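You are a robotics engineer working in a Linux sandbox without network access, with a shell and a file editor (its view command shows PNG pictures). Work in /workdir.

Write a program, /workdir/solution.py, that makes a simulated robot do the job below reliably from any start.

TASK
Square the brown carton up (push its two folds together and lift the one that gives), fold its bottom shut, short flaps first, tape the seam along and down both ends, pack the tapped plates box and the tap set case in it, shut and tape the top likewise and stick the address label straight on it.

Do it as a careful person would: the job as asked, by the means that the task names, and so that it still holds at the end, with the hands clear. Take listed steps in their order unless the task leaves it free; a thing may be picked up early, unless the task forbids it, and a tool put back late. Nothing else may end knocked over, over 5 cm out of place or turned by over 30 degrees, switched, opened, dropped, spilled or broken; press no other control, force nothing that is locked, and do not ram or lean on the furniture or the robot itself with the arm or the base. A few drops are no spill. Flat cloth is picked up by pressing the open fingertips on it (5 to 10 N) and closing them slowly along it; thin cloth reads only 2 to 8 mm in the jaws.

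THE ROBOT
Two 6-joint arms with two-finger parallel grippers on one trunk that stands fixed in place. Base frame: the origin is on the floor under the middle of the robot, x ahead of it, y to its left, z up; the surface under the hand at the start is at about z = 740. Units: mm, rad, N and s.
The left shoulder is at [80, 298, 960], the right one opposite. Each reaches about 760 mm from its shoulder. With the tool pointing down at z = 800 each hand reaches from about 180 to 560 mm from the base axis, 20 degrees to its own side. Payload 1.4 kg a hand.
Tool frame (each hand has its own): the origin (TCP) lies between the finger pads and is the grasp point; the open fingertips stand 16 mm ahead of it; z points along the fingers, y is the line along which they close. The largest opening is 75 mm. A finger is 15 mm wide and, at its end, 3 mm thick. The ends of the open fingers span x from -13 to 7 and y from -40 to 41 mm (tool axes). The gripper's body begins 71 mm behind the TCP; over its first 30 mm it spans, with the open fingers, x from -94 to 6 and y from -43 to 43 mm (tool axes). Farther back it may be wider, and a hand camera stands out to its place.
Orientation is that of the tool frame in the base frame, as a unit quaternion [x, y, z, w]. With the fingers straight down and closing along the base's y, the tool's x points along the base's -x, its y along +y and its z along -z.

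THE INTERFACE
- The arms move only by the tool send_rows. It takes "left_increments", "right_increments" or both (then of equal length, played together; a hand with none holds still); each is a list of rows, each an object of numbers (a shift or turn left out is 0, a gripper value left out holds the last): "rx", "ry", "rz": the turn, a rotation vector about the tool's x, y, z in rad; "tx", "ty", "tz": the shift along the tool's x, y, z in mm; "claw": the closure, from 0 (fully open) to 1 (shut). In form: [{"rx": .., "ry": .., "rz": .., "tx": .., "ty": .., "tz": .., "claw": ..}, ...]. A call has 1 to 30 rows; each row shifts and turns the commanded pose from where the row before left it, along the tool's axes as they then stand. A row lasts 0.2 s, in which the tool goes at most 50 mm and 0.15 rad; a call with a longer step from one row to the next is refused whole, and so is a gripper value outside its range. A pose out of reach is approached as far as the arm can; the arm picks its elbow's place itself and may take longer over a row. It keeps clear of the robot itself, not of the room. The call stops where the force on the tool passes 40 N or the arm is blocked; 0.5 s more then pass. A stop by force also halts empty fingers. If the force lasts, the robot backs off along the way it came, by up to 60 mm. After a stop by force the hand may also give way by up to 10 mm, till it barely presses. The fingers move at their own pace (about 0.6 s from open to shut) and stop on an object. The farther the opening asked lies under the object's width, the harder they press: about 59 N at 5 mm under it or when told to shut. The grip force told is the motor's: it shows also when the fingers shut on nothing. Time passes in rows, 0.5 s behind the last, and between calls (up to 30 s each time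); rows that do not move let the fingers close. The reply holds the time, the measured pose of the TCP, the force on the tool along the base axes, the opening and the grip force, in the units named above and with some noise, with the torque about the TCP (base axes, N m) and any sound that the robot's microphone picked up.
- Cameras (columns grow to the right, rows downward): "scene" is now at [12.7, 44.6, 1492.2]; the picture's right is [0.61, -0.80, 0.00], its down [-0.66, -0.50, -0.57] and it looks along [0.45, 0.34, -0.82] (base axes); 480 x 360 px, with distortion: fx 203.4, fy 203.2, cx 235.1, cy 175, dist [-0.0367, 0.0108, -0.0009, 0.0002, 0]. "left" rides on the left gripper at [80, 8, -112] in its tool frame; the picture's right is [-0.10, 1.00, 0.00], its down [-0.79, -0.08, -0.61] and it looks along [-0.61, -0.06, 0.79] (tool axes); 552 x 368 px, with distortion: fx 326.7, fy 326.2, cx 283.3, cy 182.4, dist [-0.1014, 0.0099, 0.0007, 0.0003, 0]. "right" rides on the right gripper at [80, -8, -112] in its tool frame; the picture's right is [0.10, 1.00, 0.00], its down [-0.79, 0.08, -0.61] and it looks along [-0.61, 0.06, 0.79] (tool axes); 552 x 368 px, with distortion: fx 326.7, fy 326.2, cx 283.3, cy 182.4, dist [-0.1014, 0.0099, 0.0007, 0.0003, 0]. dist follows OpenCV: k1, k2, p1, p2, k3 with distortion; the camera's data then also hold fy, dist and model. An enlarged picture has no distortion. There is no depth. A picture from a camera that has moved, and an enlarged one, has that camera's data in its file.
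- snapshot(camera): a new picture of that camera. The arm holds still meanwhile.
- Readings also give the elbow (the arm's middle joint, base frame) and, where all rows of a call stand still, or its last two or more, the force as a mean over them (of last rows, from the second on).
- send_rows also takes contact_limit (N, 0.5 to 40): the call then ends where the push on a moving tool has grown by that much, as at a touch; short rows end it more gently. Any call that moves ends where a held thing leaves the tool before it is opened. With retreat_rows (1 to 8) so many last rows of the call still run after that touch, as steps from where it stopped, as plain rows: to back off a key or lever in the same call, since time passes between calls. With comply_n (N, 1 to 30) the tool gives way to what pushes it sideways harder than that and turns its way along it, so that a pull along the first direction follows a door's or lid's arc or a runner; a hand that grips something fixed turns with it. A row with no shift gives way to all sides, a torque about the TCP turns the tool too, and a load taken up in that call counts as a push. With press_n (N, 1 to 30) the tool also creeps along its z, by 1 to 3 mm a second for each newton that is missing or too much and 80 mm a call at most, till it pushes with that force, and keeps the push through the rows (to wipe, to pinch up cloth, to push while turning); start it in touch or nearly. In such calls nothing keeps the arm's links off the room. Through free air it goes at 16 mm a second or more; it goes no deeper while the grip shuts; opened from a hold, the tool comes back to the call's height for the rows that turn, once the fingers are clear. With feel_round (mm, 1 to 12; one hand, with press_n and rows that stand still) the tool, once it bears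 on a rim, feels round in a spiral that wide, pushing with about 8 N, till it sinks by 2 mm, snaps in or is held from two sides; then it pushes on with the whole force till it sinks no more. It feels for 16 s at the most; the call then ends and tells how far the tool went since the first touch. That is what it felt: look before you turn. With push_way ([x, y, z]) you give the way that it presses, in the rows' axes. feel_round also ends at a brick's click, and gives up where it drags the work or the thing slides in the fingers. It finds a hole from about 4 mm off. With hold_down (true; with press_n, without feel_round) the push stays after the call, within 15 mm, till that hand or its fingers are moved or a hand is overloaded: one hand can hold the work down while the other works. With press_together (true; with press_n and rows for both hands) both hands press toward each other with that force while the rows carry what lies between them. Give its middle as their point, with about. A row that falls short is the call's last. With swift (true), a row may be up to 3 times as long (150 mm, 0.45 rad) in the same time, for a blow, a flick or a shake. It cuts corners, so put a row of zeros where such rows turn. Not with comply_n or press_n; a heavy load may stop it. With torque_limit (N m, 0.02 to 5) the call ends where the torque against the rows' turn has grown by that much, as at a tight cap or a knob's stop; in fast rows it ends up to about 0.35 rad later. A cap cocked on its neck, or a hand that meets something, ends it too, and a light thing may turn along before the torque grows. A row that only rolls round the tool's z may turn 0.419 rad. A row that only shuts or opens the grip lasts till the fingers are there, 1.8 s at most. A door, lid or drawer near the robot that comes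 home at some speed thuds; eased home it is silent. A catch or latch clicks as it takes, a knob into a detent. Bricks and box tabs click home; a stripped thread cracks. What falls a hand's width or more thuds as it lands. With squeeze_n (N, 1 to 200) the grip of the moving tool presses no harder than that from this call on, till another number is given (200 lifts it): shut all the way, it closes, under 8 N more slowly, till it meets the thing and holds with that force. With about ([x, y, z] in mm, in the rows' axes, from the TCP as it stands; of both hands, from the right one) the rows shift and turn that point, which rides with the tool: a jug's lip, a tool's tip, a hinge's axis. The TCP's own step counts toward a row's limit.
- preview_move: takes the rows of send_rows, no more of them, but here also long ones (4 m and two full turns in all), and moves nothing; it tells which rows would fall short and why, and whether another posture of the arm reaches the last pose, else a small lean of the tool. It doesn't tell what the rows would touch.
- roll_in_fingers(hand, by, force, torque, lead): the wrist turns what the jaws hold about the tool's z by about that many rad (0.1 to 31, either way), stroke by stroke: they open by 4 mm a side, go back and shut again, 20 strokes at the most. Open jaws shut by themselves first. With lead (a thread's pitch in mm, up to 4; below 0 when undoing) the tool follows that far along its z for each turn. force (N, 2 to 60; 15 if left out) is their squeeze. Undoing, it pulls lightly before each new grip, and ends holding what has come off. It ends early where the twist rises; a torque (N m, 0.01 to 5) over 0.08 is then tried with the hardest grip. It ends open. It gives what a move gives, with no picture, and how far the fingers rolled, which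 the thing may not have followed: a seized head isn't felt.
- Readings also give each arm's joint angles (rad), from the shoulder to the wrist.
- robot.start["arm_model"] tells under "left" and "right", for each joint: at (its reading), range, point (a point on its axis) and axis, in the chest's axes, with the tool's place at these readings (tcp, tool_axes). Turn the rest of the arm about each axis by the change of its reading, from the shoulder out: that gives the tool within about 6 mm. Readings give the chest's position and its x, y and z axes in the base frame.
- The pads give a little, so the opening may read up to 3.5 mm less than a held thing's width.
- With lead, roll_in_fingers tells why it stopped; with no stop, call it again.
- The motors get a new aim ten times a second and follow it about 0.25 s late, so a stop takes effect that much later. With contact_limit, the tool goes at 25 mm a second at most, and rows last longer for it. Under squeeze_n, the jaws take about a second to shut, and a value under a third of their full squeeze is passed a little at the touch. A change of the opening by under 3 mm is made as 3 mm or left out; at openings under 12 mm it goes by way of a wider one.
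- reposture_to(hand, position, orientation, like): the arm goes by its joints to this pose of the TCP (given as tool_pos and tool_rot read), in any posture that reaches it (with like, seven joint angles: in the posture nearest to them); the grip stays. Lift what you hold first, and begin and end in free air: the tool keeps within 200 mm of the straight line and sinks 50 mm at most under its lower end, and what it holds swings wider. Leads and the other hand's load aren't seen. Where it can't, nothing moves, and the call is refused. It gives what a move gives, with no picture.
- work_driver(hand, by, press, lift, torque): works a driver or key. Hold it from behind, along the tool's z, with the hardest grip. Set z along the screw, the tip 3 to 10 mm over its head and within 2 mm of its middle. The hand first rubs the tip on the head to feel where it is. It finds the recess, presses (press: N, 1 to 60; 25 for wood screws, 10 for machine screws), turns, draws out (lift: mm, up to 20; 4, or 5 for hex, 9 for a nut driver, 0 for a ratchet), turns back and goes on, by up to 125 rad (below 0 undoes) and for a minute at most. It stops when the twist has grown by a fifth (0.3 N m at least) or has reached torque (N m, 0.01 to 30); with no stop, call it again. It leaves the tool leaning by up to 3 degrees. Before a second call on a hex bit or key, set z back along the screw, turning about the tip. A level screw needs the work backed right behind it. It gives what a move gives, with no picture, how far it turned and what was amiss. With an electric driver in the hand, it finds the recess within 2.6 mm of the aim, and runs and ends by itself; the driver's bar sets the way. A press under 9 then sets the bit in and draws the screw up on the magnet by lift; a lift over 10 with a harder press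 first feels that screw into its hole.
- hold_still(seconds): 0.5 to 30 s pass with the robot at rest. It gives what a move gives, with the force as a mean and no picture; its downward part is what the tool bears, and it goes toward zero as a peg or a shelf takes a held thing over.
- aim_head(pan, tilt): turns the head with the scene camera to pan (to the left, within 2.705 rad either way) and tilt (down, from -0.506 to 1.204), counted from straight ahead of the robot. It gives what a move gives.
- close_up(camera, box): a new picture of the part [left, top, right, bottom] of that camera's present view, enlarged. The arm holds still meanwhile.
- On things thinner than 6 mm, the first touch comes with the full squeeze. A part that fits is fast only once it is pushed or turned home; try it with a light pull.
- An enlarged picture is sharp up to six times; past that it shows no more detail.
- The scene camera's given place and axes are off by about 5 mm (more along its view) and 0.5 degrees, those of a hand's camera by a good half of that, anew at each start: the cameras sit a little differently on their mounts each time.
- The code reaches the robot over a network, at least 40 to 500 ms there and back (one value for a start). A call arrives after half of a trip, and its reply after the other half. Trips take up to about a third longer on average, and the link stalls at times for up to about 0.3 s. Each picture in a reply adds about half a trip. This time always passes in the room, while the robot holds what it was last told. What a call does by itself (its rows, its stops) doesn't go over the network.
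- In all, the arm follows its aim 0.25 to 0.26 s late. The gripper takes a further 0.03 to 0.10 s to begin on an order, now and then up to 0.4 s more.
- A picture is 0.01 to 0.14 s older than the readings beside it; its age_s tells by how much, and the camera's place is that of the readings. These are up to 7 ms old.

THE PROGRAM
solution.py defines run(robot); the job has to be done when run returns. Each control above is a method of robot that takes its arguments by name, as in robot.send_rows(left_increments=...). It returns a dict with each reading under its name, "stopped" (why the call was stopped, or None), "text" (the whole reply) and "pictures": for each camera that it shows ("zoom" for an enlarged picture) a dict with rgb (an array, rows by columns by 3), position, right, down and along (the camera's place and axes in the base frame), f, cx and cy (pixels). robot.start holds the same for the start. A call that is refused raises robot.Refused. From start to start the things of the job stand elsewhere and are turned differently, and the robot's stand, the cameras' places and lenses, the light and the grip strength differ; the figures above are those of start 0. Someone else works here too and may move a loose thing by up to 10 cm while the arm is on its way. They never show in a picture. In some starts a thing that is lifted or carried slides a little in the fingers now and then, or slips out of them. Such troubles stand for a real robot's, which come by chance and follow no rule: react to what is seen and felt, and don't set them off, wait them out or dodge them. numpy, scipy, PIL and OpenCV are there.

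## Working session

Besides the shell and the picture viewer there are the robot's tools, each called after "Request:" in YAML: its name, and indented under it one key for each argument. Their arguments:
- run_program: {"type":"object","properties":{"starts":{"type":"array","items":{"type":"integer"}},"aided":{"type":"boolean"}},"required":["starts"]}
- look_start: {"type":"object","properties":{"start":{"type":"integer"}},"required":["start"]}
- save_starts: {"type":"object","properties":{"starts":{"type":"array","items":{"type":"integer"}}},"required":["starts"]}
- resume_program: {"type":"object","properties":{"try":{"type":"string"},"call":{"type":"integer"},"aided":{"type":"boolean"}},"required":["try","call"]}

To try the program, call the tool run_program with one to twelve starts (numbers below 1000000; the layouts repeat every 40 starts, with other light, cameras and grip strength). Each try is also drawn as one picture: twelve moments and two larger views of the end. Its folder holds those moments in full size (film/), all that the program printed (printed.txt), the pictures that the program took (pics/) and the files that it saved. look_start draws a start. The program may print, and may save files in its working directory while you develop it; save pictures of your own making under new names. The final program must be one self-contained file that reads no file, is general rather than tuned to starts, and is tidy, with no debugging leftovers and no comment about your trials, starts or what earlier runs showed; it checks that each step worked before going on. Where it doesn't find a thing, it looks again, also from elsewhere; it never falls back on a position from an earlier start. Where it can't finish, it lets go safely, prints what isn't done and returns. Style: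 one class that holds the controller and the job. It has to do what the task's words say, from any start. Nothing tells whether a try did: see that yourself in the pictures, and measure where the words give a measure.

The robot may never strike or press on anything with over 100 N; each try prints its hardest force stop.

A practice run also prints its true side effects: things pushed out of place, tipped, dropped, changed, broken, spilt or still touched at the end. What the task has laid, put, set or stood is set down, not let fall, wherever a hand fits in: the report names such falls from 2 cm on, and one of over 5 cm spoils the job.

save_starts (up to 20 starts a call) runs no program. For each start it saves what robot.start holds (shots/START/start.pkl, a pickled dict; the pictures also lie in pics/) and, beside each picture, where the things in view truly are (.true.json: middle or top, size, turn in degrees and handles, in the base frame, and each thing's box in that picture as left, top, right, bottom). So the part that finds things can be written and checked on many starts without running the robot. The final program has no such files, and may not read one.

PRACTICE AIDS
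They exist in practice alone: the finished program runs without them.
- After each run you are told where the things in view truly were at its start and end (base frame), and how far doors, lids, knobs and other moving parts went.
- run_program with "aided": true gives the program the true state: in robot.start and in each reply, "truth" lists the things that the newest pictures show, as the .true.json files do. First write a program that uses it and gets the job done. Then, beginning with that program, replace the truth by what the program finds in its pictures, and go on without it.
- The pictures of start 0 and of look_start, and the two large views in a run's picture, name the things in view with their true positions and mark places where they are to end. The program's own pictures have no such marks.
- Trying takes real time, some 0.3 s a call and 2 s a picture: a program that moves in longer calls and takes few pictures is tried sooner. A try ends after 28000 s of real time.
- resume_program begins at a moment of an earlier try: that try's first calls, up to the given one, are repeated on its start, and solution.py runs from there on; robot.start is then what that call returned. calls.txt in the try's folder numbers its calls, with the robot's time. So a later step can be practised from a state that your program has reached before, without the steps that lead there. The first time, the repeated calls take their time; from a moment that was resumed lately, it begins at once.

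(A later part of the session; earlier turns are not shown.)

```bash
cd /workdir && ls . prog exp dev tools && cat build && wc prog/* dev/* && cat prog/00* prog/10_geometry.py
```

```text
.:
__pycache__
build
dev
exp
mk
pics
prog
runs
shots
solution.py
src
start0
tools
view

dev:
dev.py

exp:
d1.py
d2.py
e1.py
e10.py
e11.py
e12.py
e13.py
e14.py
e15.py
e16.py
e17.py
e18.py
e19.py
e2.py
e20.py
e3.py
e4.py
e5.py
e6.py
e7.py
e8.py
e9.py
gun.py

prog:
10_geometry.py
20_vision.py
30_motion.py
40_look.py

tools:
cal.py
cal2.py
cal3.py
cal4.py
cal5.py
cal6.py
cal7.py
col.py
mont.py
tile.py
u.py
v.py
#!/usr/bin/env python3
"""build [final] | [-r RUN[_startS] KEY] exp files"""
import sys,glob,pickle,zlib,base64,os,py_compile
os.chdir('/workdir');a=sys.argv[1:]
s=''.join(open(f).read() for f in sorted(glob.glob('prog/*.py')))
open('/tmp/prog.py','w').write(s)
if a!=['final']:
    res,off,key=None,0,None
    if a and a[0]=='-r':
        d=glob.glob('runs/%s*'%a[1])[0] if '_' not in a[1] else 'runs/'+a[1]
        D=pickle.loads(zlib.decompress(open(glob.glob(d+'/**/log.pkl',recursive=True)[0],'rb').read()))
        key=int(a[2]) if a[2].isdigit() else a[2]
        off,state,readings=D['saved'][key];res=base64.b64encode(zlib.compress(pickle.dumps((state,readings)))).decode()
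        print('resume',os.path.basename(d),off);a=a[3:]
    s+='\n\nRESUME, OFFSET, FIRST = %r, %d, %r\n'%(res,off,key)+open('dev/dev.py').read()+''.join(open(f).read() for f in a)
open('solution.py','w').write(s);py_compile.compile('solution.py',doraise=True)
  326  1802 11957 prog/10_geometry.py
  254  1699 13230 prog/20_vision.py
  167   994  8282 prog/30_motion.py
  118   694  6396 prog/40_look.py
   92   424  3845 dev/dev.py
  957  5613 43710 total
"""Squares a flat carton up, tapes its bottom, packs two items, tapes its top and labels it.

Lengths are in mm, forces in N, joint angles in rad and all other angles in degrees.
A pose is a 4 x 4 matrix; a solid is a list of boxes, each a pose with its three half sizes.
"""
import itertools

import cv2
import numpy as np
from scipy.ndimage import (binary_dilation, binary_erosion, binary_fill_holes, binary_opening,
                           distance_transform_edt, map_coordinates)
from scipy.optimize import least_squares
from scipy.spatial.distance import cdist
from scipy.spatial.transform import Rotation

L, R = 'left', 'right'
SIDE = {L: 1, R: -1}
OTHER = {L: R, R: L}
TABLE = 740.0
AHEAD, LEFT, UP = np.eye(3)
CORNERS = np.array(list(itertools.product((-1, 1), repeat=3)))
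EDGES = np.argwhere(np.triu(CORNERS @ CORNERS.T == 1))


# Geometry

def vec(*parts):
    return np.array(parts, float)


def norm(v):
    return np.linalg.norm(v, axis=-1)


def cross(a, b):
    return a[..., (1, 2, 0)] * b[..., (2, 0, 1)] - a[..., (2, 0, 1)] * b[..., (1, 2, 0)]


def unit(v):
    return np.asarray(v, float) / norm(v)


def sin(angle):
    return np.sin(np.radians(angle))


def cos(angle):
    return np.cos(np.radians(angle))


def bearing(v):
    return np.degrees(np.arctan2(v[1], v[0]))


def wrapped(angle, period=360):
    return (angle + period / 2) % period - period / 2


def rx(angle):
    c, s = cos(angle), sin(angle)
    return np.array([[1, 0, 0], [0, c, -s], [0, s, c]])


def ry(angle):
    c, s = cos(angle), sin(angle)
    return np.array([[c, 0, s], [0, 1, 0], [-s, 0, c]])


def rz(angle):
    c, s = cos(angle), sin(angle)
    return np.array([[c, -s, 0], [s, c, 0], [0, 0, 1]])


def turn(degrees):
    return cv2.Rodrigues(np.radians(degrees))[0]


def rotvec(rot):
    return Rotation.from_matrix(rot[:3, :3]).as_rotvec()


def pose(place=(0, 0, 0), rot=np.eye(3)):
    T = np.eye(4)
    T[:3, 3], T[:3, :3] = place, rot
    return T


def nudge(shift_and_turn):
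    return pose(shift_and_turn[:3], turn(shift_and_turn[3:]))


def inv(T):
    return pose(-T[:3, :3].T @ T[:3, 3], T[:3, :3].T)


def at(T, points):
    return np.asarray(points, float) @ T[:3, :3].T + T[:3, 3]


def shifted(T, by):
    return pose(T[:3, 3] + by, T[:3, :3])


def between(A, B, part):
    return pose(A[:3, 3] + part * (B[:3, 3] - A[:3, 3]), A[:3, :3] @ turn(np.degrees(rotvec(inv(A) @ B)) * part))


def axes(z, x):
    """Tool orientation with the fingers along z and the camera's side toward x."""
    z = unit(z)
    x = unit(x - np.dot(x, z) * z)
    return np.column_stack([x, cross(z, x), z])


def placed(T, solid):
    return [(T @ B, half) for B, half in solid]


def corners(solid):
    return np.array([at(B, CORNERS * half) for B, half in solid])


def balls_of(solid, step=20):
    """Points all through a solid, as balls without a radius."""
    grids = [at(B, list(itertools.product(*[np.linspace(-h, h, 2 + int(2 * h / step)) for h in half])))
             for B, half in solid]
    return np.pad(np.vstack(grids), ((0, 0), (0, 1)))


def gap(balls, solid):
    """The least distance of balls (x, y, z, radius) from a solid; below 0 where they reach into it."""
    frames, halves = np.array([B for B, _ in solid]), np.array([half for _, half in solid])
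    out = abs((balls[:, :3] - frames[:, None, :3, 3]) @ frames[:, :3, :3]) - halves[:, None]
    return (norm(np.maximum(out, 0)) + np.minimum(out.max(-1), 0) - balls[:, 3]).min()


# The arms

JOINT_LOW = vec(-2.58, -1.535, 0.035, -1.535, -1.535, -2.059)
JOINT_HIGH = vec(2.58, 2.059, 3.054, 1.535, 1.535, 2.059)
UPPER_ARM, FOREARM, FOREARM_BEND = 264.0, np.hypot(245.0, 60.0), np.arctan2(60.0, 245.0)
STIFFNESS = vec(250, 250, 250, 14, 13, 9) * 1000  # of the motors, N mm a rad
SAG = np.radians(vec(0, 0.04, 0.04, 0.35, 0.35, 0)) / 1000  # of the links behind the motors, rad a N mm
TIP, CAMERA = vec(0, 0, 15), vec(80, 0, -112)
OPEN_TIPS = np.array([(6.7, -39, 16), (6.7, 39, 16)])


def base(hand):
    return vec(60, 300 * SIDE[hand], 960)


def arm_points(hand, q):
    """Shoulder, elbow, the wrist's pitch and yaw joints, and the tool's pose."""
    d = np.degrees(q)
    M = rz(d[0])
    shoulder = base(hand) + 20 * M[:, 0]
    M = M @ ry(d[1])
    elbow = shoulder + UPPER_ARM * M[:, 2]
    M = M @ ry(d[2] - 90)
    pitch = elbow + M @ vec(245, 0, 60)
    M = M @ ry(d[3])
    yaw = pitch + 74 * M[:, 0]
    M = M @ rz(d[4]) @ rx(d[5])
    return shoulder, elbow, pitch, yaw, pose(yaw + M @ vec(166.3, 0, -44), M @ ry(90))


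def fk(hand, q):
    return arm_points(hand, q)[4]


def ik(hand, T):
    """Joint angles for a tool pose; out of reach, the elbow is straight."""
    wrist = at(T, (-44, 0, -166.3)) - base(hand)
    q0 = np.arctan2(wrist[1], wrist[0])
    M = rz(-np.degrees(q0)) @ T[:3, :3] @ ry(-90)
    slope = np.arctan2(-M[2, 0], M[0, 0])
    r, z = np.hypot(wrist[0], wrist[1]) - 20 - 74 * np.cos(slope), wrist[2] + 74 * np.sin(slope)
    bend = np.arccos(np.clip((r * r + z * z - UPPER_ARM ** 2 - FOREARM ** 2) / (2 * UPPER_ARM * FOREARM), -1, 1))
    q1 = np.arctan2(r, z) - np.arctan2(FOREARM * np.sin(bend), UPPER_ARM + FOREARM * np.cos(bend))
    q2 = bend + FOREARM_BEND
    return vec(q0, q1, q2, slope - q1 - q2 + np.pi / 2, np.arcsin(np.clip(M[1, 0], -1, 1)),
               np.arctan2(-M[1, 2], M[1, 1]))


def torques(hand, q, point, force):
    """Joint torques with which the arm puts a force on the world at a point."""
    shoulder, elbow, pitch, yaw, T = arm_points(hand, q)
    side = vec(-np.sin(q[0]), np.cos(q[0]), 0)
    origins = np.array([base(hand), shoulder, elbow, pitch, yaw, yaw])
    joints = np.array([UP, side, side, side, cross(unit(yaw - pitch), side), T[:3, 2]])
    return (joints * cross(point - origins, force)).sum(1)


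def sag(hand, q):
    """How far each link hangs behind its motor under the arm's own weight."""
    arm = 14 * (2 * UPPER_ARM * np.sin(q[1]) + FOREARM * np.sin(q[1] + q[2] - FOREARM_BEND))
    return SAG * (torques(hand, q, at(fk(hand, q), (-42, 0, -123)), UP * 14) - arm * np.eye(6)[1])


def loaded(hand, T, *loads):
    """The command under which the soft arm stands at T while it exerts the loads (point, force)."""
    q = ik(hand, T)
    return fk(hand, q + sum(torques(hand, q, point, force) for point, force in loads) * (1 / STIFFNESS + SAG))


def tip_pose(point, rot, tip=TIP):
    return pose(point - rot @ tip, rot)


def eased(hand, T):
    """The pose, leant outward about the fingertips as far as the arm needs to reach it in comfort."""
    point = at(T, TIP)
    side = unit(cross(point - base(hand), UP))
    for lean in range(60):
        leant = tip_pose(point, turn(side * lean) @ T[:3, :3])
        q = ik(hand, leant)
        if q[2] > 0.7 and q[3] < 1.42:
            break
    return leant


FINGER = np.array([(x, y, z, 0)
                   for z, back, thick in ((15, -5, 2), (0, -17, 4.5), (-13, -28, 7), (-28, -42, 15),
                                          (-42, -55, 22), (-56, -97, 30))
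                   for x in np.linspace(back, 7, 2 + (7 - back) // 24) for y in (0, thick)])
PALM = np.array([(x, y, -84, 15) for x in (-81, -56, -32, -7) for y in (-31, 0, 31)]
                + [(-44, 0, z, 30) for z in (-115, -135, -155)] + [(-85, 0, -108, 14)]
                + [(x, 0, -125, 5) for x in range(-5, 75, 12)] + [(87, 0, -122, 19)])


def arm_balls(hand, q, opening, load=np.zeros((0, 4))):
    """The arm, its hand and what that holds (balls in the tool's frame), as balls."""
    shoulder, elbow, pitch, yaw, T = arm_points(hand, q)
    finger = FINGER + (0, opening / 2, 0, 0)
    tool = np.vstack([finger, finger * (1, -1, 1, 1), PALM, load])
    tool[:, :3] = at(T, tool[:, :3])
    side = vec(-np.sin(q[0]), np.cos(q[0]), 0)
    back = cross(unit(yaw - pitch), side)
    links = ([(*(yaw + back * k), 32) for k in (0, 30, 55)] + [(*(pitch + side * k), 33) for k in (-15, 15)]
             + [(*((pitch + yaw) / 2 + back * 30), 30)]
             + [(*point, 36) for point in np.linspace(elbow, pitch, 8)]
             + [(*point, 42) for point in np.linspace(shoulder, elbow, 7)[2:]])
    return np.vstack([tool, links])


# The things. Each has a state that begins with x, y and yaw.

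ROBOT = [(pose((0, 0, 600)), vec(148, 400, 293)), (pose((-40, 0, 1200)), vec(110, 110, 400))]
TABLE_TOP = [(pose((500, 0, TABLE - 50)), vec(600, 1200, 50))]
ITEMS = {'tap set case': vec(125, 50, 28), 'tapped plates box': vec(100, 52, 45)}
LABEL, LABEL_LEVEL = vec(114, 76, 0.2), 815.0
LEAFLET_LEAN = 31
HALF_LENGTH, HALF_WIDTH, LONG_HINGE, SHORT_HINGE, FLAP, CARD = 102, 72, 46, 42, 70, 3.6
# The carton's state goes on with its roll about its length (0 upright, 180 bottom up), its shear (88 when
# flat) and the folds of its flaps: long +x, long -x, short +y, short -y, of the top and then of the bottom.
ROLL, SHEAR, TOP, BOTTOM = 3, 4, slice(5, 9), slice(9, 13)


def on_table(state, height=0.0):
    return pose((state[0], state[1], TABLE + height), rz(state[2]))


def carton_frame(state):
    """The middle of the walls, with x across the carton, y along it and z toward its top."""
    lying = max(HALF_WIDTH * cos(state[SHEAR]), 4.5) + CARD / 2
    height = (LONG_HINGE + CARD / 2, lying, LONG_HINGE + FLAP, lying)[int(round(state[ROLL] / 90)) % 4]
    return on_table(state, height) @ pose(rot=ry(state[ROLL]))


def carton_solid(state):
    shear = state[SHEAR]
    length, width = vec(HALF_LENGTH, HALF_WIDTH) - 2 * (1 - cos(shear))
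    across = vec(max(width * cos(shear), 4.5), width * sin(shear), 0)
    walls = [(pose(across), length, LONG_HINGE), (pose(-across, rz(180)), length, LONG_HINGE),
             (pose(LEFT * length, rz(90 + shear)), width, SHORT_HINGE),
             (pose(-LEFT * length, rz(270 + shear)), width, SHORT_HINGE)]
    solid = []
    for (wall, half, hinge), top, bottom in zip(walls, state[TOP], state[BOTTOM]):
        solid.append((wall, vec(CARD / 2, half, hinge)))
        for end, fold in ((1, top), (-1, bottom)):
            flap = wall @ pose(UP * end * hinge, ry(-end * fold)) @ pose(UP * end * FLAP / 2)
            solid.append((flap, vec(CARD / 2, half - 3, FLAP / 2)))
    return placed(carton_frame(state), solid)


# The gun's frame lies in its roller, with x along the handle and y toward the side of the roll.
ROLLER, TAPE_ROLL, GUN_MIDDLE, GUN_WEIGHT = 12, vec(-109, 58, 0), vec(-120, 48, 0), 4.0
GUN_HANDLE = [(pose((-235, 33, 0)), vec(64, 11, 15))]
GUN_HUB = [(pose(TAPE_ROLL + UP * 25, rz(angle)), vec(35, 9.4, 0.5)) for angle in range(0, 180, 30)]
GUN_HEAD = ([(pose(), vec(12, 12, 27)), (pose((-40, 25, 0)), vec(32, 22, 28))]
            + [(pose(TAPE_ROLL, rz(angle)), vec(54, 22, 27)) for angle in range(0, 180, 45)])


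def gun_frame(state):
    """For the gun lying on the table; its state gives the middle of the roll."""
    return on_table(state, 29) @ pose(-TAPE_ROLL)


def leaflet_frame(state):
    """The middle of the sheet, with z out of its face; its state gives the middle of its foot."""
    return on_table(state, 3) @ pose(rot=ry(LEAFLET_LEAN - 90)) @ pose((150, 0, 0))


def shape(name, state):
    """The part of a thing that is known by its colour."""
    if name == 'carton':
        return carton_solid(state)
    if name == 'gun':
        return placed(gun_frame(state), GUN_HANDLE + GUN_HUB)
    if name == 'label':
        return [(on_table(state, LABEL_LEVEL - TABLE), LABEL / 2)]
    if name == 'leaflet':
        return [(leaflet_frame(state), vec(148.5, 210, 1))]
    return [(on_table(state, ITEMS[name][2] / 2), ITEMS[name] / 2)]


def bulk(name, state):
    """The room that a thing takes, with its feeder or stand."""
    if name == 'gun':
        return placed(gun_frame(state), GUN_HANDLE + GUN_HEAD)
    if name == 'label':
        return shape(name, state) + [(on_table(state) @ pose((26, 0, 37)), vec(59, 60, 37))]
    if name == 'leaflet':
        return [(leaflet_frame(state) @ pose((0, 0, -40)), vec(150, 210, 41))]
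    return shape(name, state)
cat: 'prog/00*': No such file or directory
```

```bash
cd /workdir && cat prog/20_vision.py prog/30_motion.py
```

```text
# Pictures

def project(picture, points):
    local = at(inv(picture['pose']), points)
    xy = local[..., :2] / np.maximum(local[..., 2:], 1)
    r2 = np.minimum((xy ** 2).sum(-1, keepdims=True), 2.5)
    k1, k2, p1, p2 = picture['dist'][:4]
    bent = xy * (1 + r2 * (k1 + r2 * k2) + 2 * xy @ [[p2], [p1]]) + r2 * vec(p2, p1)
    return picture['middle'] + picture['focus'] * bent


def on_plane(picture, pixels, plane):
    """Where the rays through pixels of an enlarged picture meet the x-y plane of a pose."""
    xy = (np.asarray(pixels) - picture['middle']) / picture['focus']
    rot, origin = picture['pose'][:3, :3], picture['pose'][:3, 3]
    rays = xy @ rot[:, :2].T + rot[:, 2]
    return origin + rays * ((plane[:3, 3] - origin) @ plane[:3, 2] / (rays @ plane[:3, 2]))[..., None]


def sample(image, pixels, outside=np.nan):
    return map_coordinates(image, [pixels[..., 1], pixels[..., 0]], order=1, cval=outside)


def silhouette(picture, solid, margin=0):
    mask = np.zeros(picture['rgb'].shape[:2], np.uint8)
    for B, half in solid:
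        pixels = np.clip(project(picture, at(B, CORNERS * (half + margin))), -9999, 9999)
        cv2.fillConvexPoly(mask, cv2.convexHull(np.int32(pixels.round())), 1)
    return mask > 0


def table_colour(picture):
    """The colour that grey has in this light."""
    pixels = picture['rgb'][silhouette(picture, [(pose((520, 50, TABLE)), vec(220, 520, 1))])] + 1.0
    return pixels[np.argsort(pixels[:, 0] / pixels[:, 2])][len(pixels) // 10:len(pixels) // 2].mean(0)


def colour_mask(picture, name, grey):
    red, green, blue = np.log(cv2.GaussianBlur(picture['rgb'] / grey, (0, 0), 0.7) + 0.15).transpose(2, 0, 1)
    mask = {'carton': (red - blue > 0.34) & (red - green < 0.65), 'gun': red - green > 0.65,
            'tap set case': blue - red > 0.3}[name]
    return binary_opening(binary_fill_holes(mask & ~picture['hidden']), iterations=2)


def spread(points, states):
    """Points of a thing at the origin, carried to each of many states."""
    x, y, yaw = states.T.reshape(3, -1, *[1] * (points.ndim - 1))
    flat = (points[..., 0] + 1j * points[..., 1]) * np.exp(1j * np.radians(yaw)) + x + 1j * y
    return np.stack(np.broadcast_arrays(flat.real, flat.imag, points[..., 2]), -1)


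def search(score, middle, span, step, radius):
    """The x, y and yaw within a span round the middle that score best, from coarse to fine; and that score."""
    scale = vec(1, 1, np.degrees(1 / radius))
    ranges = [np.linspace(m - s, m + s, 1 + int(np.ceil(2 * s / d))) for m, s, d in zip(middle, span, step * scale)]
    states = np.stack(np.meshgrid(*ranges), -1).reshape(-1, 3)
    while True:
        scores = np.concatenate([score(states[first:first + 4000], step) for first in range(0, len(states), 4000)])
        states = states[np.argsort(-scores)[:30]]
        if step < 0.6:
            return states[0], scores.max()
        step /= 2
        states = (states[:, None] + np.array(list(np.ndindex(3, 3, 3))) * step * scale - step * scale).reshape(-1, 3)
        states = np.unique(states.round(3), axis=0)


def find_bright(picture, box, middle, span):
    """Where the outline of a box, given at the origin, is brighter inside than outside; and how well, up to 1."""
    B, half = box
    image = np.where(picture['hidden'], np.nan, cv2.GaussianBlur(np.log(picture['rgb'].mean(-1) + 15), (0, 0), 0.8))
    normals = np.array([AHEAD, LEFT, -AHEAD, -LEFT])[:, None]
    pixel = norm(vec(*middle[:2], TABLE) - picture['pose'][:3, 3]) / picture['focus'][0]

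    def score(states, step):
        rim = normals + np.roll(normals, 1, 0) * np.linspace(-0.85, 0.85, 4 if step > 8 else 12)[:, None]
        contrast = 0
        for level in (UP, -UP)[:1 + int(half[2] > 5)]:
            inner, outer = (spread(at(B, (rim + level) * half + normals * side * max(0.8 * step, pixel)), states)
                            for side in (-1, 1))
            seen = level[2] > 0 or ((outer - inner) * (picture['pose'][:3, 3] - inner)).sum(-1) > 0
            contrast += seen * (sample(image, project(picture, inner)) - sample(image, project(picture, outer)))
        sides = np.nan_to_num(contrast / (abs(contrast) + 0.08), nan=0.2).mean(-1)
        return 0.7 * sides.mean(-1) + 0.3 * sides.min(-1)

    return search(score, middle, span, 11, norm(half))


def find_coloured(picture, mask, solid, middle, span):
    """About where a solid, given at the origin, lies within a mask."""
    points = balls_of(solid, 25)[:, :3]
    points = np.random.default_rng(0).permutation(points)[:120]
    image = cv2.GaussianBlur(np.where(picture['hidden'], 0.5, mask), (0, 0), 2)

    def score(states, step):
        return sample(image, project(picture, spread(points, states)), 0.3).mean(-1)

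    return search(score, middle, span, 20, norm(points[:, :2]).max())[0]


def fit_outline(picture, mask, solid_of, state, freedom):
    """The state near a given one whose solid has the mask's outline; and how well they overlap, up to 1."""
    pixel = norm(vec(*state[:2], TABLE) - picture['pose'][:3, 3]) / picture['focus'][0]
    unseen = np.pad(binary_dilation(picture['hidden'], iterations=2)[2:-2, 2:-2], 2, constant_values=True)
    outside = distance_transform_edt(~(mask | unseen))
    rim = np.argwhere(mask & ~binary_erosion(mask) & ~unseen & silhouette(picture, solid_of(state), 35))[:, ::-1]
    rim = rim[::1 + len(rim) // 300]
    free = np.flatnonzero(freedom)
    shares = np.linspace(0, 1, 4)[:, None, None, None]

    def changed(change):
        return state + np.bincount(free, change * freedom[free], len(state))

    def misfit(change):
        pixels = project(picture, corners(solid_of(changed(change))))
        depths = []
        for box in pixels:
            hull = box[cv2.convexHull(np.float32(box), returnPoints=False)[:, 0]]
            normals = (np.roll(hull, -1, 0) - hull)[:, ::-1] * (1, -1)
            depths.append(((rim @ normals.T - (hull * normals).sum(1)) / (norm(normals) + 1e-9)).max(1))
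        edges = pixels[:, EDGES[:, 0]] * shares + pixels[:, EDGES[:, 1]] * (1 - shares)
        beyond = np.maximum(sample(outside, edges, 0).ravel() - 0.5, 0)
        return np.r_[(np.min(depths, 0) + 0.5) * pixel, 0.5 * beyond * pixel, 3 * change]

    change = np.zeros(len(free))
    for loss in ('soft_l1', 'cauchy'):
        change = least_squares(misfit, change, loss=loss, f_scale=2, xtol=1e-3, ftol=1e-4, max_nfev=25).x
    solid = solid_of(changed(change))
    model, near = silhouette(picture, solid) & ~unseen, mask & silhouette(picture, solid, 35) & ~unseen
    return changed(change), (model & near).sum() / max((model | near).sum(), 50)


def matches(reference, picture, plane, half, pitch, reach):
    """Points of a printed plane as the reference shows them, and their pixels in another picture."""
    patch, border = 12, 12 + reach
    corner = -half[:2] - (border + patch) * pitch
    grid = np.stack(np.meshgrid(*[np.arange(c, -c, pitch) for c in corner], 0), -1)[:, :, 0]
    flats = [sample(np.log(np.float32(p['rgb'][..., 2]) + 15), project(p, at(plane, grid)), 5)
             for p in (reference, picture)]
    known, seen = (cv2.GaussianBlur(flat, (0, 0), 1.3) - cv2.GaussianBlur(flat, (0, 0), 5) for flat in flats)
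    inside = np.pad(np.ones(np.subtract(known.shape, 2 * (border + patch)), np.uint8), border + patch)
    features = cv2.goodFeaturesToTrack(known, 120, 0.02, 12, mask=inside, blockSize=9)
    pairs = []
    for x, y in [] if features is None else features[:, 0].astype(int):
        likeness = cv2.matchTemplate(seen[y - border:y + border + 1, x - border:x + border + 1],
                                     known[y - patch:y + patch + 1, x - patch:x + patch + 1], cv2.TM_CCOEFF_NORMED)
        _, best, _, (i, j) = cv2.minMaxLoc(likeness)
        if best > (0.85 if pitch < 2 else 0.6) and 0 < min(i, j) and max(i, j) < 2 * reach:
            before, after = likeness[(j, j - 1), (i - 1, i)], likeness[(j, j + 1), (i + 1, i)]
            peak = vec(i, j) - reach + (before - after) / (2 * (before + after - 2 * best) - 1e-9)
            pairs.append([(x, y), peak + (x, y)])
    pairs = np.reshape(pairs, (-1, 2, 2))
    if len(pairs) > 8:
        pairs = pairs[cv2.findHomography(pairs[:, 0], pairs[:, 1], cv2.RANSAC, 2)[1].ravel() > 0]
    points = at(plane, np.pad(corner + pairs * pitch, ((0, 0), (0, 0), (0, 1))))
    return points[:, 0], project(picture, points[:, 1])


def sighting(sheet, picture, rounds):
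    """Pixels of a printed sheet (picture, plane, half sizes), and the same in a hand's picture."""
    reference, plane, half = sheet

    def moved(change):
        return dict(picture, pose=picture['pose'] @ nudge(change))

    for pitch, reach in rounds:
        points, pixels = matches(reference, picture, plane, half, pitch, reach)
        if len(points) < 5:
            return None
        picture = moved(least_squares(lambda change: np.r_[(project(moved(change), points) - pixels).ravel(),
                                                           change / 3], np.zeros(6)).x)
    return project(reference, points), pixels


def fingertips(pictures):
    """Pixels of the open fingers' tips, from pictures of one hand that have their pose in its frame."""
    steady = np.percentile([picture['rgb'].mean(-1) for picture in pictures], 70, axis=0)
    tips = []
    for x, y in project(pictures[0], OPEN_TIPS).astype(int) - 25:
        window = steady[y:y + 60, x:x + 50]
        rows, columns = np.nonzero(binary_opening(window < (np.percentile(window, 3) + np.median(window)) / 2))
        tips.append((x + columns[rows < rows.min() + 3].mean(), y + rows.min() - 0.5))
    return np.array(tips)


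# How far things usually are from where they are read: six joints, or a shift and a turn.
USUAL_ERRORS = {'scene camera': (5, 5, 8, 0.5, 0.5, 0.5), 'leaflet': (0, 0, 20, 5, 5, 0),
                **{hand + ' base': (4, 4, 4, 1, 1, 0) for hand in SIDE},
                **{hand + ' joints': (1, 1, 1, 3, 3, 3) for hand in SIDE},
                **{hand + ' camera': (2, 2, 3, 0.3, 0.3, 0.3) for hand in SIDE}}
PLAY = np.radians([0.05, 0.05, 0.05, 0.2, 0.2, 0.35])


def stand(hand, errors):
    return pose(base(hand)) @ nudge(errors[hand + ' base']) @ pose(-base(hand))


def true_tool(hand, q, errors):
    """The pose of the tool at the motors' readings q."""
    return stand(hand, errors) @ fk(hand, q + np.radians(errors[hand + ' joints']) - sag(hand, q))


def adjustment(sheets, views):
    """The errors of the arms and of the cameras' mounts under which all views of the sheets agree."""
    pictures = {hand: [view['picture'] for view in views if view['hand'] == hand] for hand in SIDE}
    if min(map(len, pictures.values())) < 3:
        raise RuntimeError("the hands' cameras do not see the leaflet")
    tips = {hand: fingertips(pictures[hand]) for hand in SIDE}

    def errors_of(shares):
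        return dict(zip(USUAL_ERRORS, shares.reshape(-1, 6) * list(USUAL_ERRORS.values())))

    def miss(view, errors, played=0):
        hand, picture = view['hand'], view['picture']
        camera = true_tool(hand, view['joints'] + played, errors) @ picture['pose'] @ nudge(errors[hand + ' camera'])
        misses = []
        for name, (there, here) in view['seen'].items():
            reference, plane, _ = sheets[name]
            points = on_plane(dict(reference, pose=reference['given'] @ nudge(errors['scene camera'])), there,
                              plane @ nudge(errors.get(name, np.zeros(6))))
            misses.append((project(dict(picture, pose=camera), points) - here) * 9 / np.sqrt(len(here) + 30))
        return np.concatenate(misses, None)

    def misfit(shares):
        errors = errors_of(shares)
        misses = [project(dict(first, pose=first['pose'] @ nudge(errors[hand + ' camera'])), OPEN_TIPS) - tips[hand]
                  for hand, (first, *_) in pictures.items()]
        for view, effect in zip(views, effects):
            whole = miss(view, errors)
            played = np.linalg.solve(effect @ effect.T + np.eye(6), effect @ whole)
            misses += [whole - played @ effect, played]
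        misses = np.concatenate(misses, None)
        return np.r_[misses / (1 + misses ** 2) ** 0.25, shares]

    shares = np.zeros(6 * len(USUAL_ERRORS))
    for _ in range(2):
        guess = errors_of(shares)
        effects = [[miss(view, guess, step) for step in np.diag(PLAY)] - miss(view, guess) for view in views]
        fit = least_squares(misfit, shares, ftol=1e-2)
        shares = fit.x
    print('cost %.1f' % (fit.cost / len(views)), len(views))
    if fit.cost > 100 * len(views):
        raise RuntimeError('the cameras do not agree')
    return errors_of(shares)


# Where each thing is sought (middle and span of x, y and yaw), and the things that look like it.
SOUGHT = {'leaflet': (vec(610, -50, 0), (130, 250, 14), ()),
          'label': (vec(560, 150, 0), (210, 300, 70), ('leaflet',)),
          'gun': (vec(500, -320, 20), (220, 200, 90), ()),
          'carton': (np.r_[420, -70, 0, 90, 88, np.zeros(8)], (170, 220, 60), ('gun',)),
          'tap set case': (vec(450, 130, 0), (230, 420, 90), ('label',)),
          'tapped plates box': (vec(450, 130, 0), (230, 420, 90), ('leaflet', 'label', 'tap set case'))}


class Packer:
    """Drives the robot through the job."""

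    def __init__(self, robot):
        self.robot = robot
        self.readings = dict(robot.start)
        self.heard = ''
        self.random = np.random.default_rng(0)
        self.errors = {part: np.zeros(6) for part in USUAL_ERRORS}
        self.sent = {hand: self.read_pose(hand) for hand in SIDE}
        self.loads = {hand: np.zeros((0, 4)) for hand in SIDE}
        self.things = {}
        self.scene = self.grey = None
        self.gun_home = self.gun_grip = None

    # Readings and rows. All poses are true ones; only read_pose and sent are in the motors' terms.

    def call(self, control, **arguments):
        reply = getattr(self.robot, control)(**arguments)
        self.readings.update(reply)
        self.heard += str(reply.get('heard') or '')
        return reply

    def read_pose(self, hand):
        rot = Rotation.from_quat(self.readings[hand + '_tool_rot']).as_matrix()
        return pose(self.readings[hand + '_tool_pos'], rot)

    def opening(self, hand):
        return self.readings[hand + '_opening']

    def tool(self, hand):
        return true_tool(hand, ik(hand, self.read_pose(hand)), self.errors)

    def aim(self, hand):
        return true_tool(hand, ik(hand, self.sent[hand]), self.errors)

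    def motors(self, hand, T):
        """The motors' readings at which the tool has a pose."""
        q = ik(hand, inv(stand(hand, self.errors)) @ T) - np.radians(self.errors[hand + ' joints'])
        return q + sag(hand, q)

    def slack(self, hand, T):
        """How many degrees the nearest joint is from its end at a pose."""
        q = ik(hand, inv(stand(hand, self.errors)) @ T) - np.radians(self.errors[hand + ' joints'])
        return np.degrees(min((q - JOINT_LOW).min(), (JOINT_HIGH - q).min(), q[2] - FOREARM_BEND - 0.2)) - 1

    def play(self, paths, openings=None, **options):
        """Sends each hand through its poses, one a row."""
        for first in range(0, max(map(len, paths.values())), 30):
            arguments = {}
            for hand, path in paths.items():
                rows = arguments[hand + '_increments'] = []
                for T in path[first:first + 30]:
                    goal = fk(hand, self.motors(hand, T))
                    step = inv(self.sent[hand]) @ goal
                    rows.append(dict(zip(('rx', 'ry', 'rz', 'tx', 'ty', 'tz'), np.r_[rotvec(step), step[:3, 3]].tolist())))
                    if openings and hand in openings:
                        rows[-1]['claw'] = float(np.clip(1 - openings[hand] / 75, 0, 1))
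                    self.sent[hand] = goal
            try:
                reply = self.call('send_rows', **arguments, **options)
                trouble = reply['stopped'] or ('out of reach' in reply['text'] and 'a pose was out of reach')
            except self.robot.Refused as refusal:
                trouble = str(refusal)
            if trouble:
                self.sent.update({hand: self.read_pose(hand) for hand in paths})
                raise RuntimeError(trouble)

    def move(self, goals, speed=150, openings=None, **options):
        """Takes the hands in step along straight lines, each to a pose or through a list of them."""
        goals = {hand: goal if isinstance(goal, list) else [goal] for hand, goal in goals.items()}
        paths = {hand: [self.aim(hand)] for hand in goals}
        for leg in range(max(map(len, goals.values()))):
            ends = {hand: (paths[hand][-1], goal[min(leg, len(goal) - 1)]) for hand, goal in goals.items()}
            steps = [inv(A) @ B for A, B in ends.values()]
            count = 1 + int(max(max(norm(D[:3, 3]) / (0.2 * speed), norm(rotvec(D)) / 0.12) for D in steps))
            for hand, (A, B) in ends.items():
                paths[hand] += [between(A, B, (row + 1) / count) for row in range(count)]
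        self.play({hand: path[1:] for hand, path in paths.items()}, openings, **options)

    def push_on(self, goals, **options):
        """Like move, but the joints keep the tension that they have, so a hand under load gets there."""
        most = vec(0.02, 0.025, 0.025, 0.22, 0.22, 0.15)
        tensed = {}
        for hand, goal in goals.items():
            tension = np.clip(ik(hand, self.aim(hand)) - ik(hand, self.tool(hand)), -most, most)
            tensed[hand] = [fk(hand, ik(hand, T) + tension) for T in (goal if isinstance(goal, list) else [goal])]
        self.move(tensed, **options)

    def relax(self, *hands):
        self.move({hand: self.tool(hand) for hand in hands}, speed=80)

    def grip(self, hand, opening, squeeze=200):
        self.play({hand: [self.aim(hand)] * 6}, {hand: opening}, squeeze_n=squeeze)
        return self.opening(hand)

    def wait(self, seconds):
        self.call('hold_still', seconds=seconds)

    # Ways through free air

    def obstacles(self, *but):
        return ROBOT + sum((bulk(name, state) for name, state in self.things.items() if name not in but), [])

    def balls(self, hand, T=None, opening=None):
        q = ik(hand, self.tool(hand) if T is None else T)
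        return arm_balls(hand, q, self.opening(hand) if opening is None else opening, self.loads[hand])

    def room(self, hand, poses, opening, solid):
        """How well a hand gets through poses: its least gap from a solid, cut where a joint nears its end."""
        slack = min(self.slack(hand, T) for T in poses)
        if slack < 0:
            return slack - 100
        return min(2 * slack, min(gap(self.balls(hand, T, opening), solid) for T in poses))

    def route(self, hand, goal, opening):
        """Joint angles that lead a hand to a pose past all that is known, by few and short detours."""
        solid, other = self.obstacles() + TABLE_TOP, self.balls(OTHER[hand])

        def clearance(q):
            balls = arm_balls(hand, q, opening, self.loads[hand])
            return min(gap(balls, solid), (cdist(balls[:, :3], other[:, :3]) - balls[:, 3:] - other[:, 3]).min() - 15)

        def free(a, b):
            for q in np.linspace(a, b, 2 + int(abs(b - a) @ reach / 20)):
                if clearance(q) < min(22, *(near - 3 + abs(q - end) @ reach / 12 for end, near in ends)):
                    return False
            return True

        reach = vec(400, 400, 330, 240, 180, 100)
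        start, end = ik(hand, self.aim(hand)), ik(hand, goal)
        ends = [(start, clearance(start)), (end, clearance(end))]
        if free(start, end):
            return [start, end]
        trees = [[start]], [[end]]
        for attempt in range(1500):
            grown, met = trees[attempt % 2], trees[1 - attempt % 2]
            way = grown[int(len(grown) * self.random.random() ** 3)]
            via = way[-1] + self.random.normal(0, self.random.uniform(20, 130) / reach)
            via = np.clip(via, np.maximum(JOINT_LOW + 0.15, (-1.3, -0.4, 0.7, -2, -1.3, -3)), JOINT_HIGH - 0.2)
            if np.allclose(ik(hand, fk(hand, via)), via) and clearance(via) > 22 and free(way[-1], via):
                grown.append(way + [via])
                for rest in met[:1] + sorted(met[1:], key=lambda w: abs(w[-1] - via) @ reach)[:2]:
                    if free(via, rest[-1]):
                        return (grown[-1] + rest[::-1])[::-1 if attempt % 2 else 1]
        raise RuntimeError(f'the {hand} hand finds no free way')

    def travel(self, hand, goal, opening=None):
        """Takes a hand through free air to a pose."""
        way = self.route(hand, goal, max(self.opening(hand), opening or 0))
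        path = []
        for a, b in zip(way, way[1:]):
            fine = [fk(hand, q) for q in np.linspace(a, b, 21)]
            steps = [inv(A) @ B for A, B in zip(fine, fine[1:])]
            count = 1 + int(20 * max(max(norm(D[:3, 3]) / 42, norm(rotvec(D)) / 0.13) for D in steps))
            path += [fk(hand, q) for q in np.linspace(a, b, count + 1)]
        self.play({hand: path}, None if opening is None else {hand: opening})

    def stand_clear(self, *hands):
        """Takes the hands out of the scene camera's view of the table."""
        for hand in hands or SIDE:
            goal = fk(hand, vec(0.75 * SIDE[hand], -0.05, 1.75, 1.2, 0, 0))
            if norm(goal[:3, 3] - self.aim(hand)[:3, 3]) > 30:
                self.travel(hand, goal)
```

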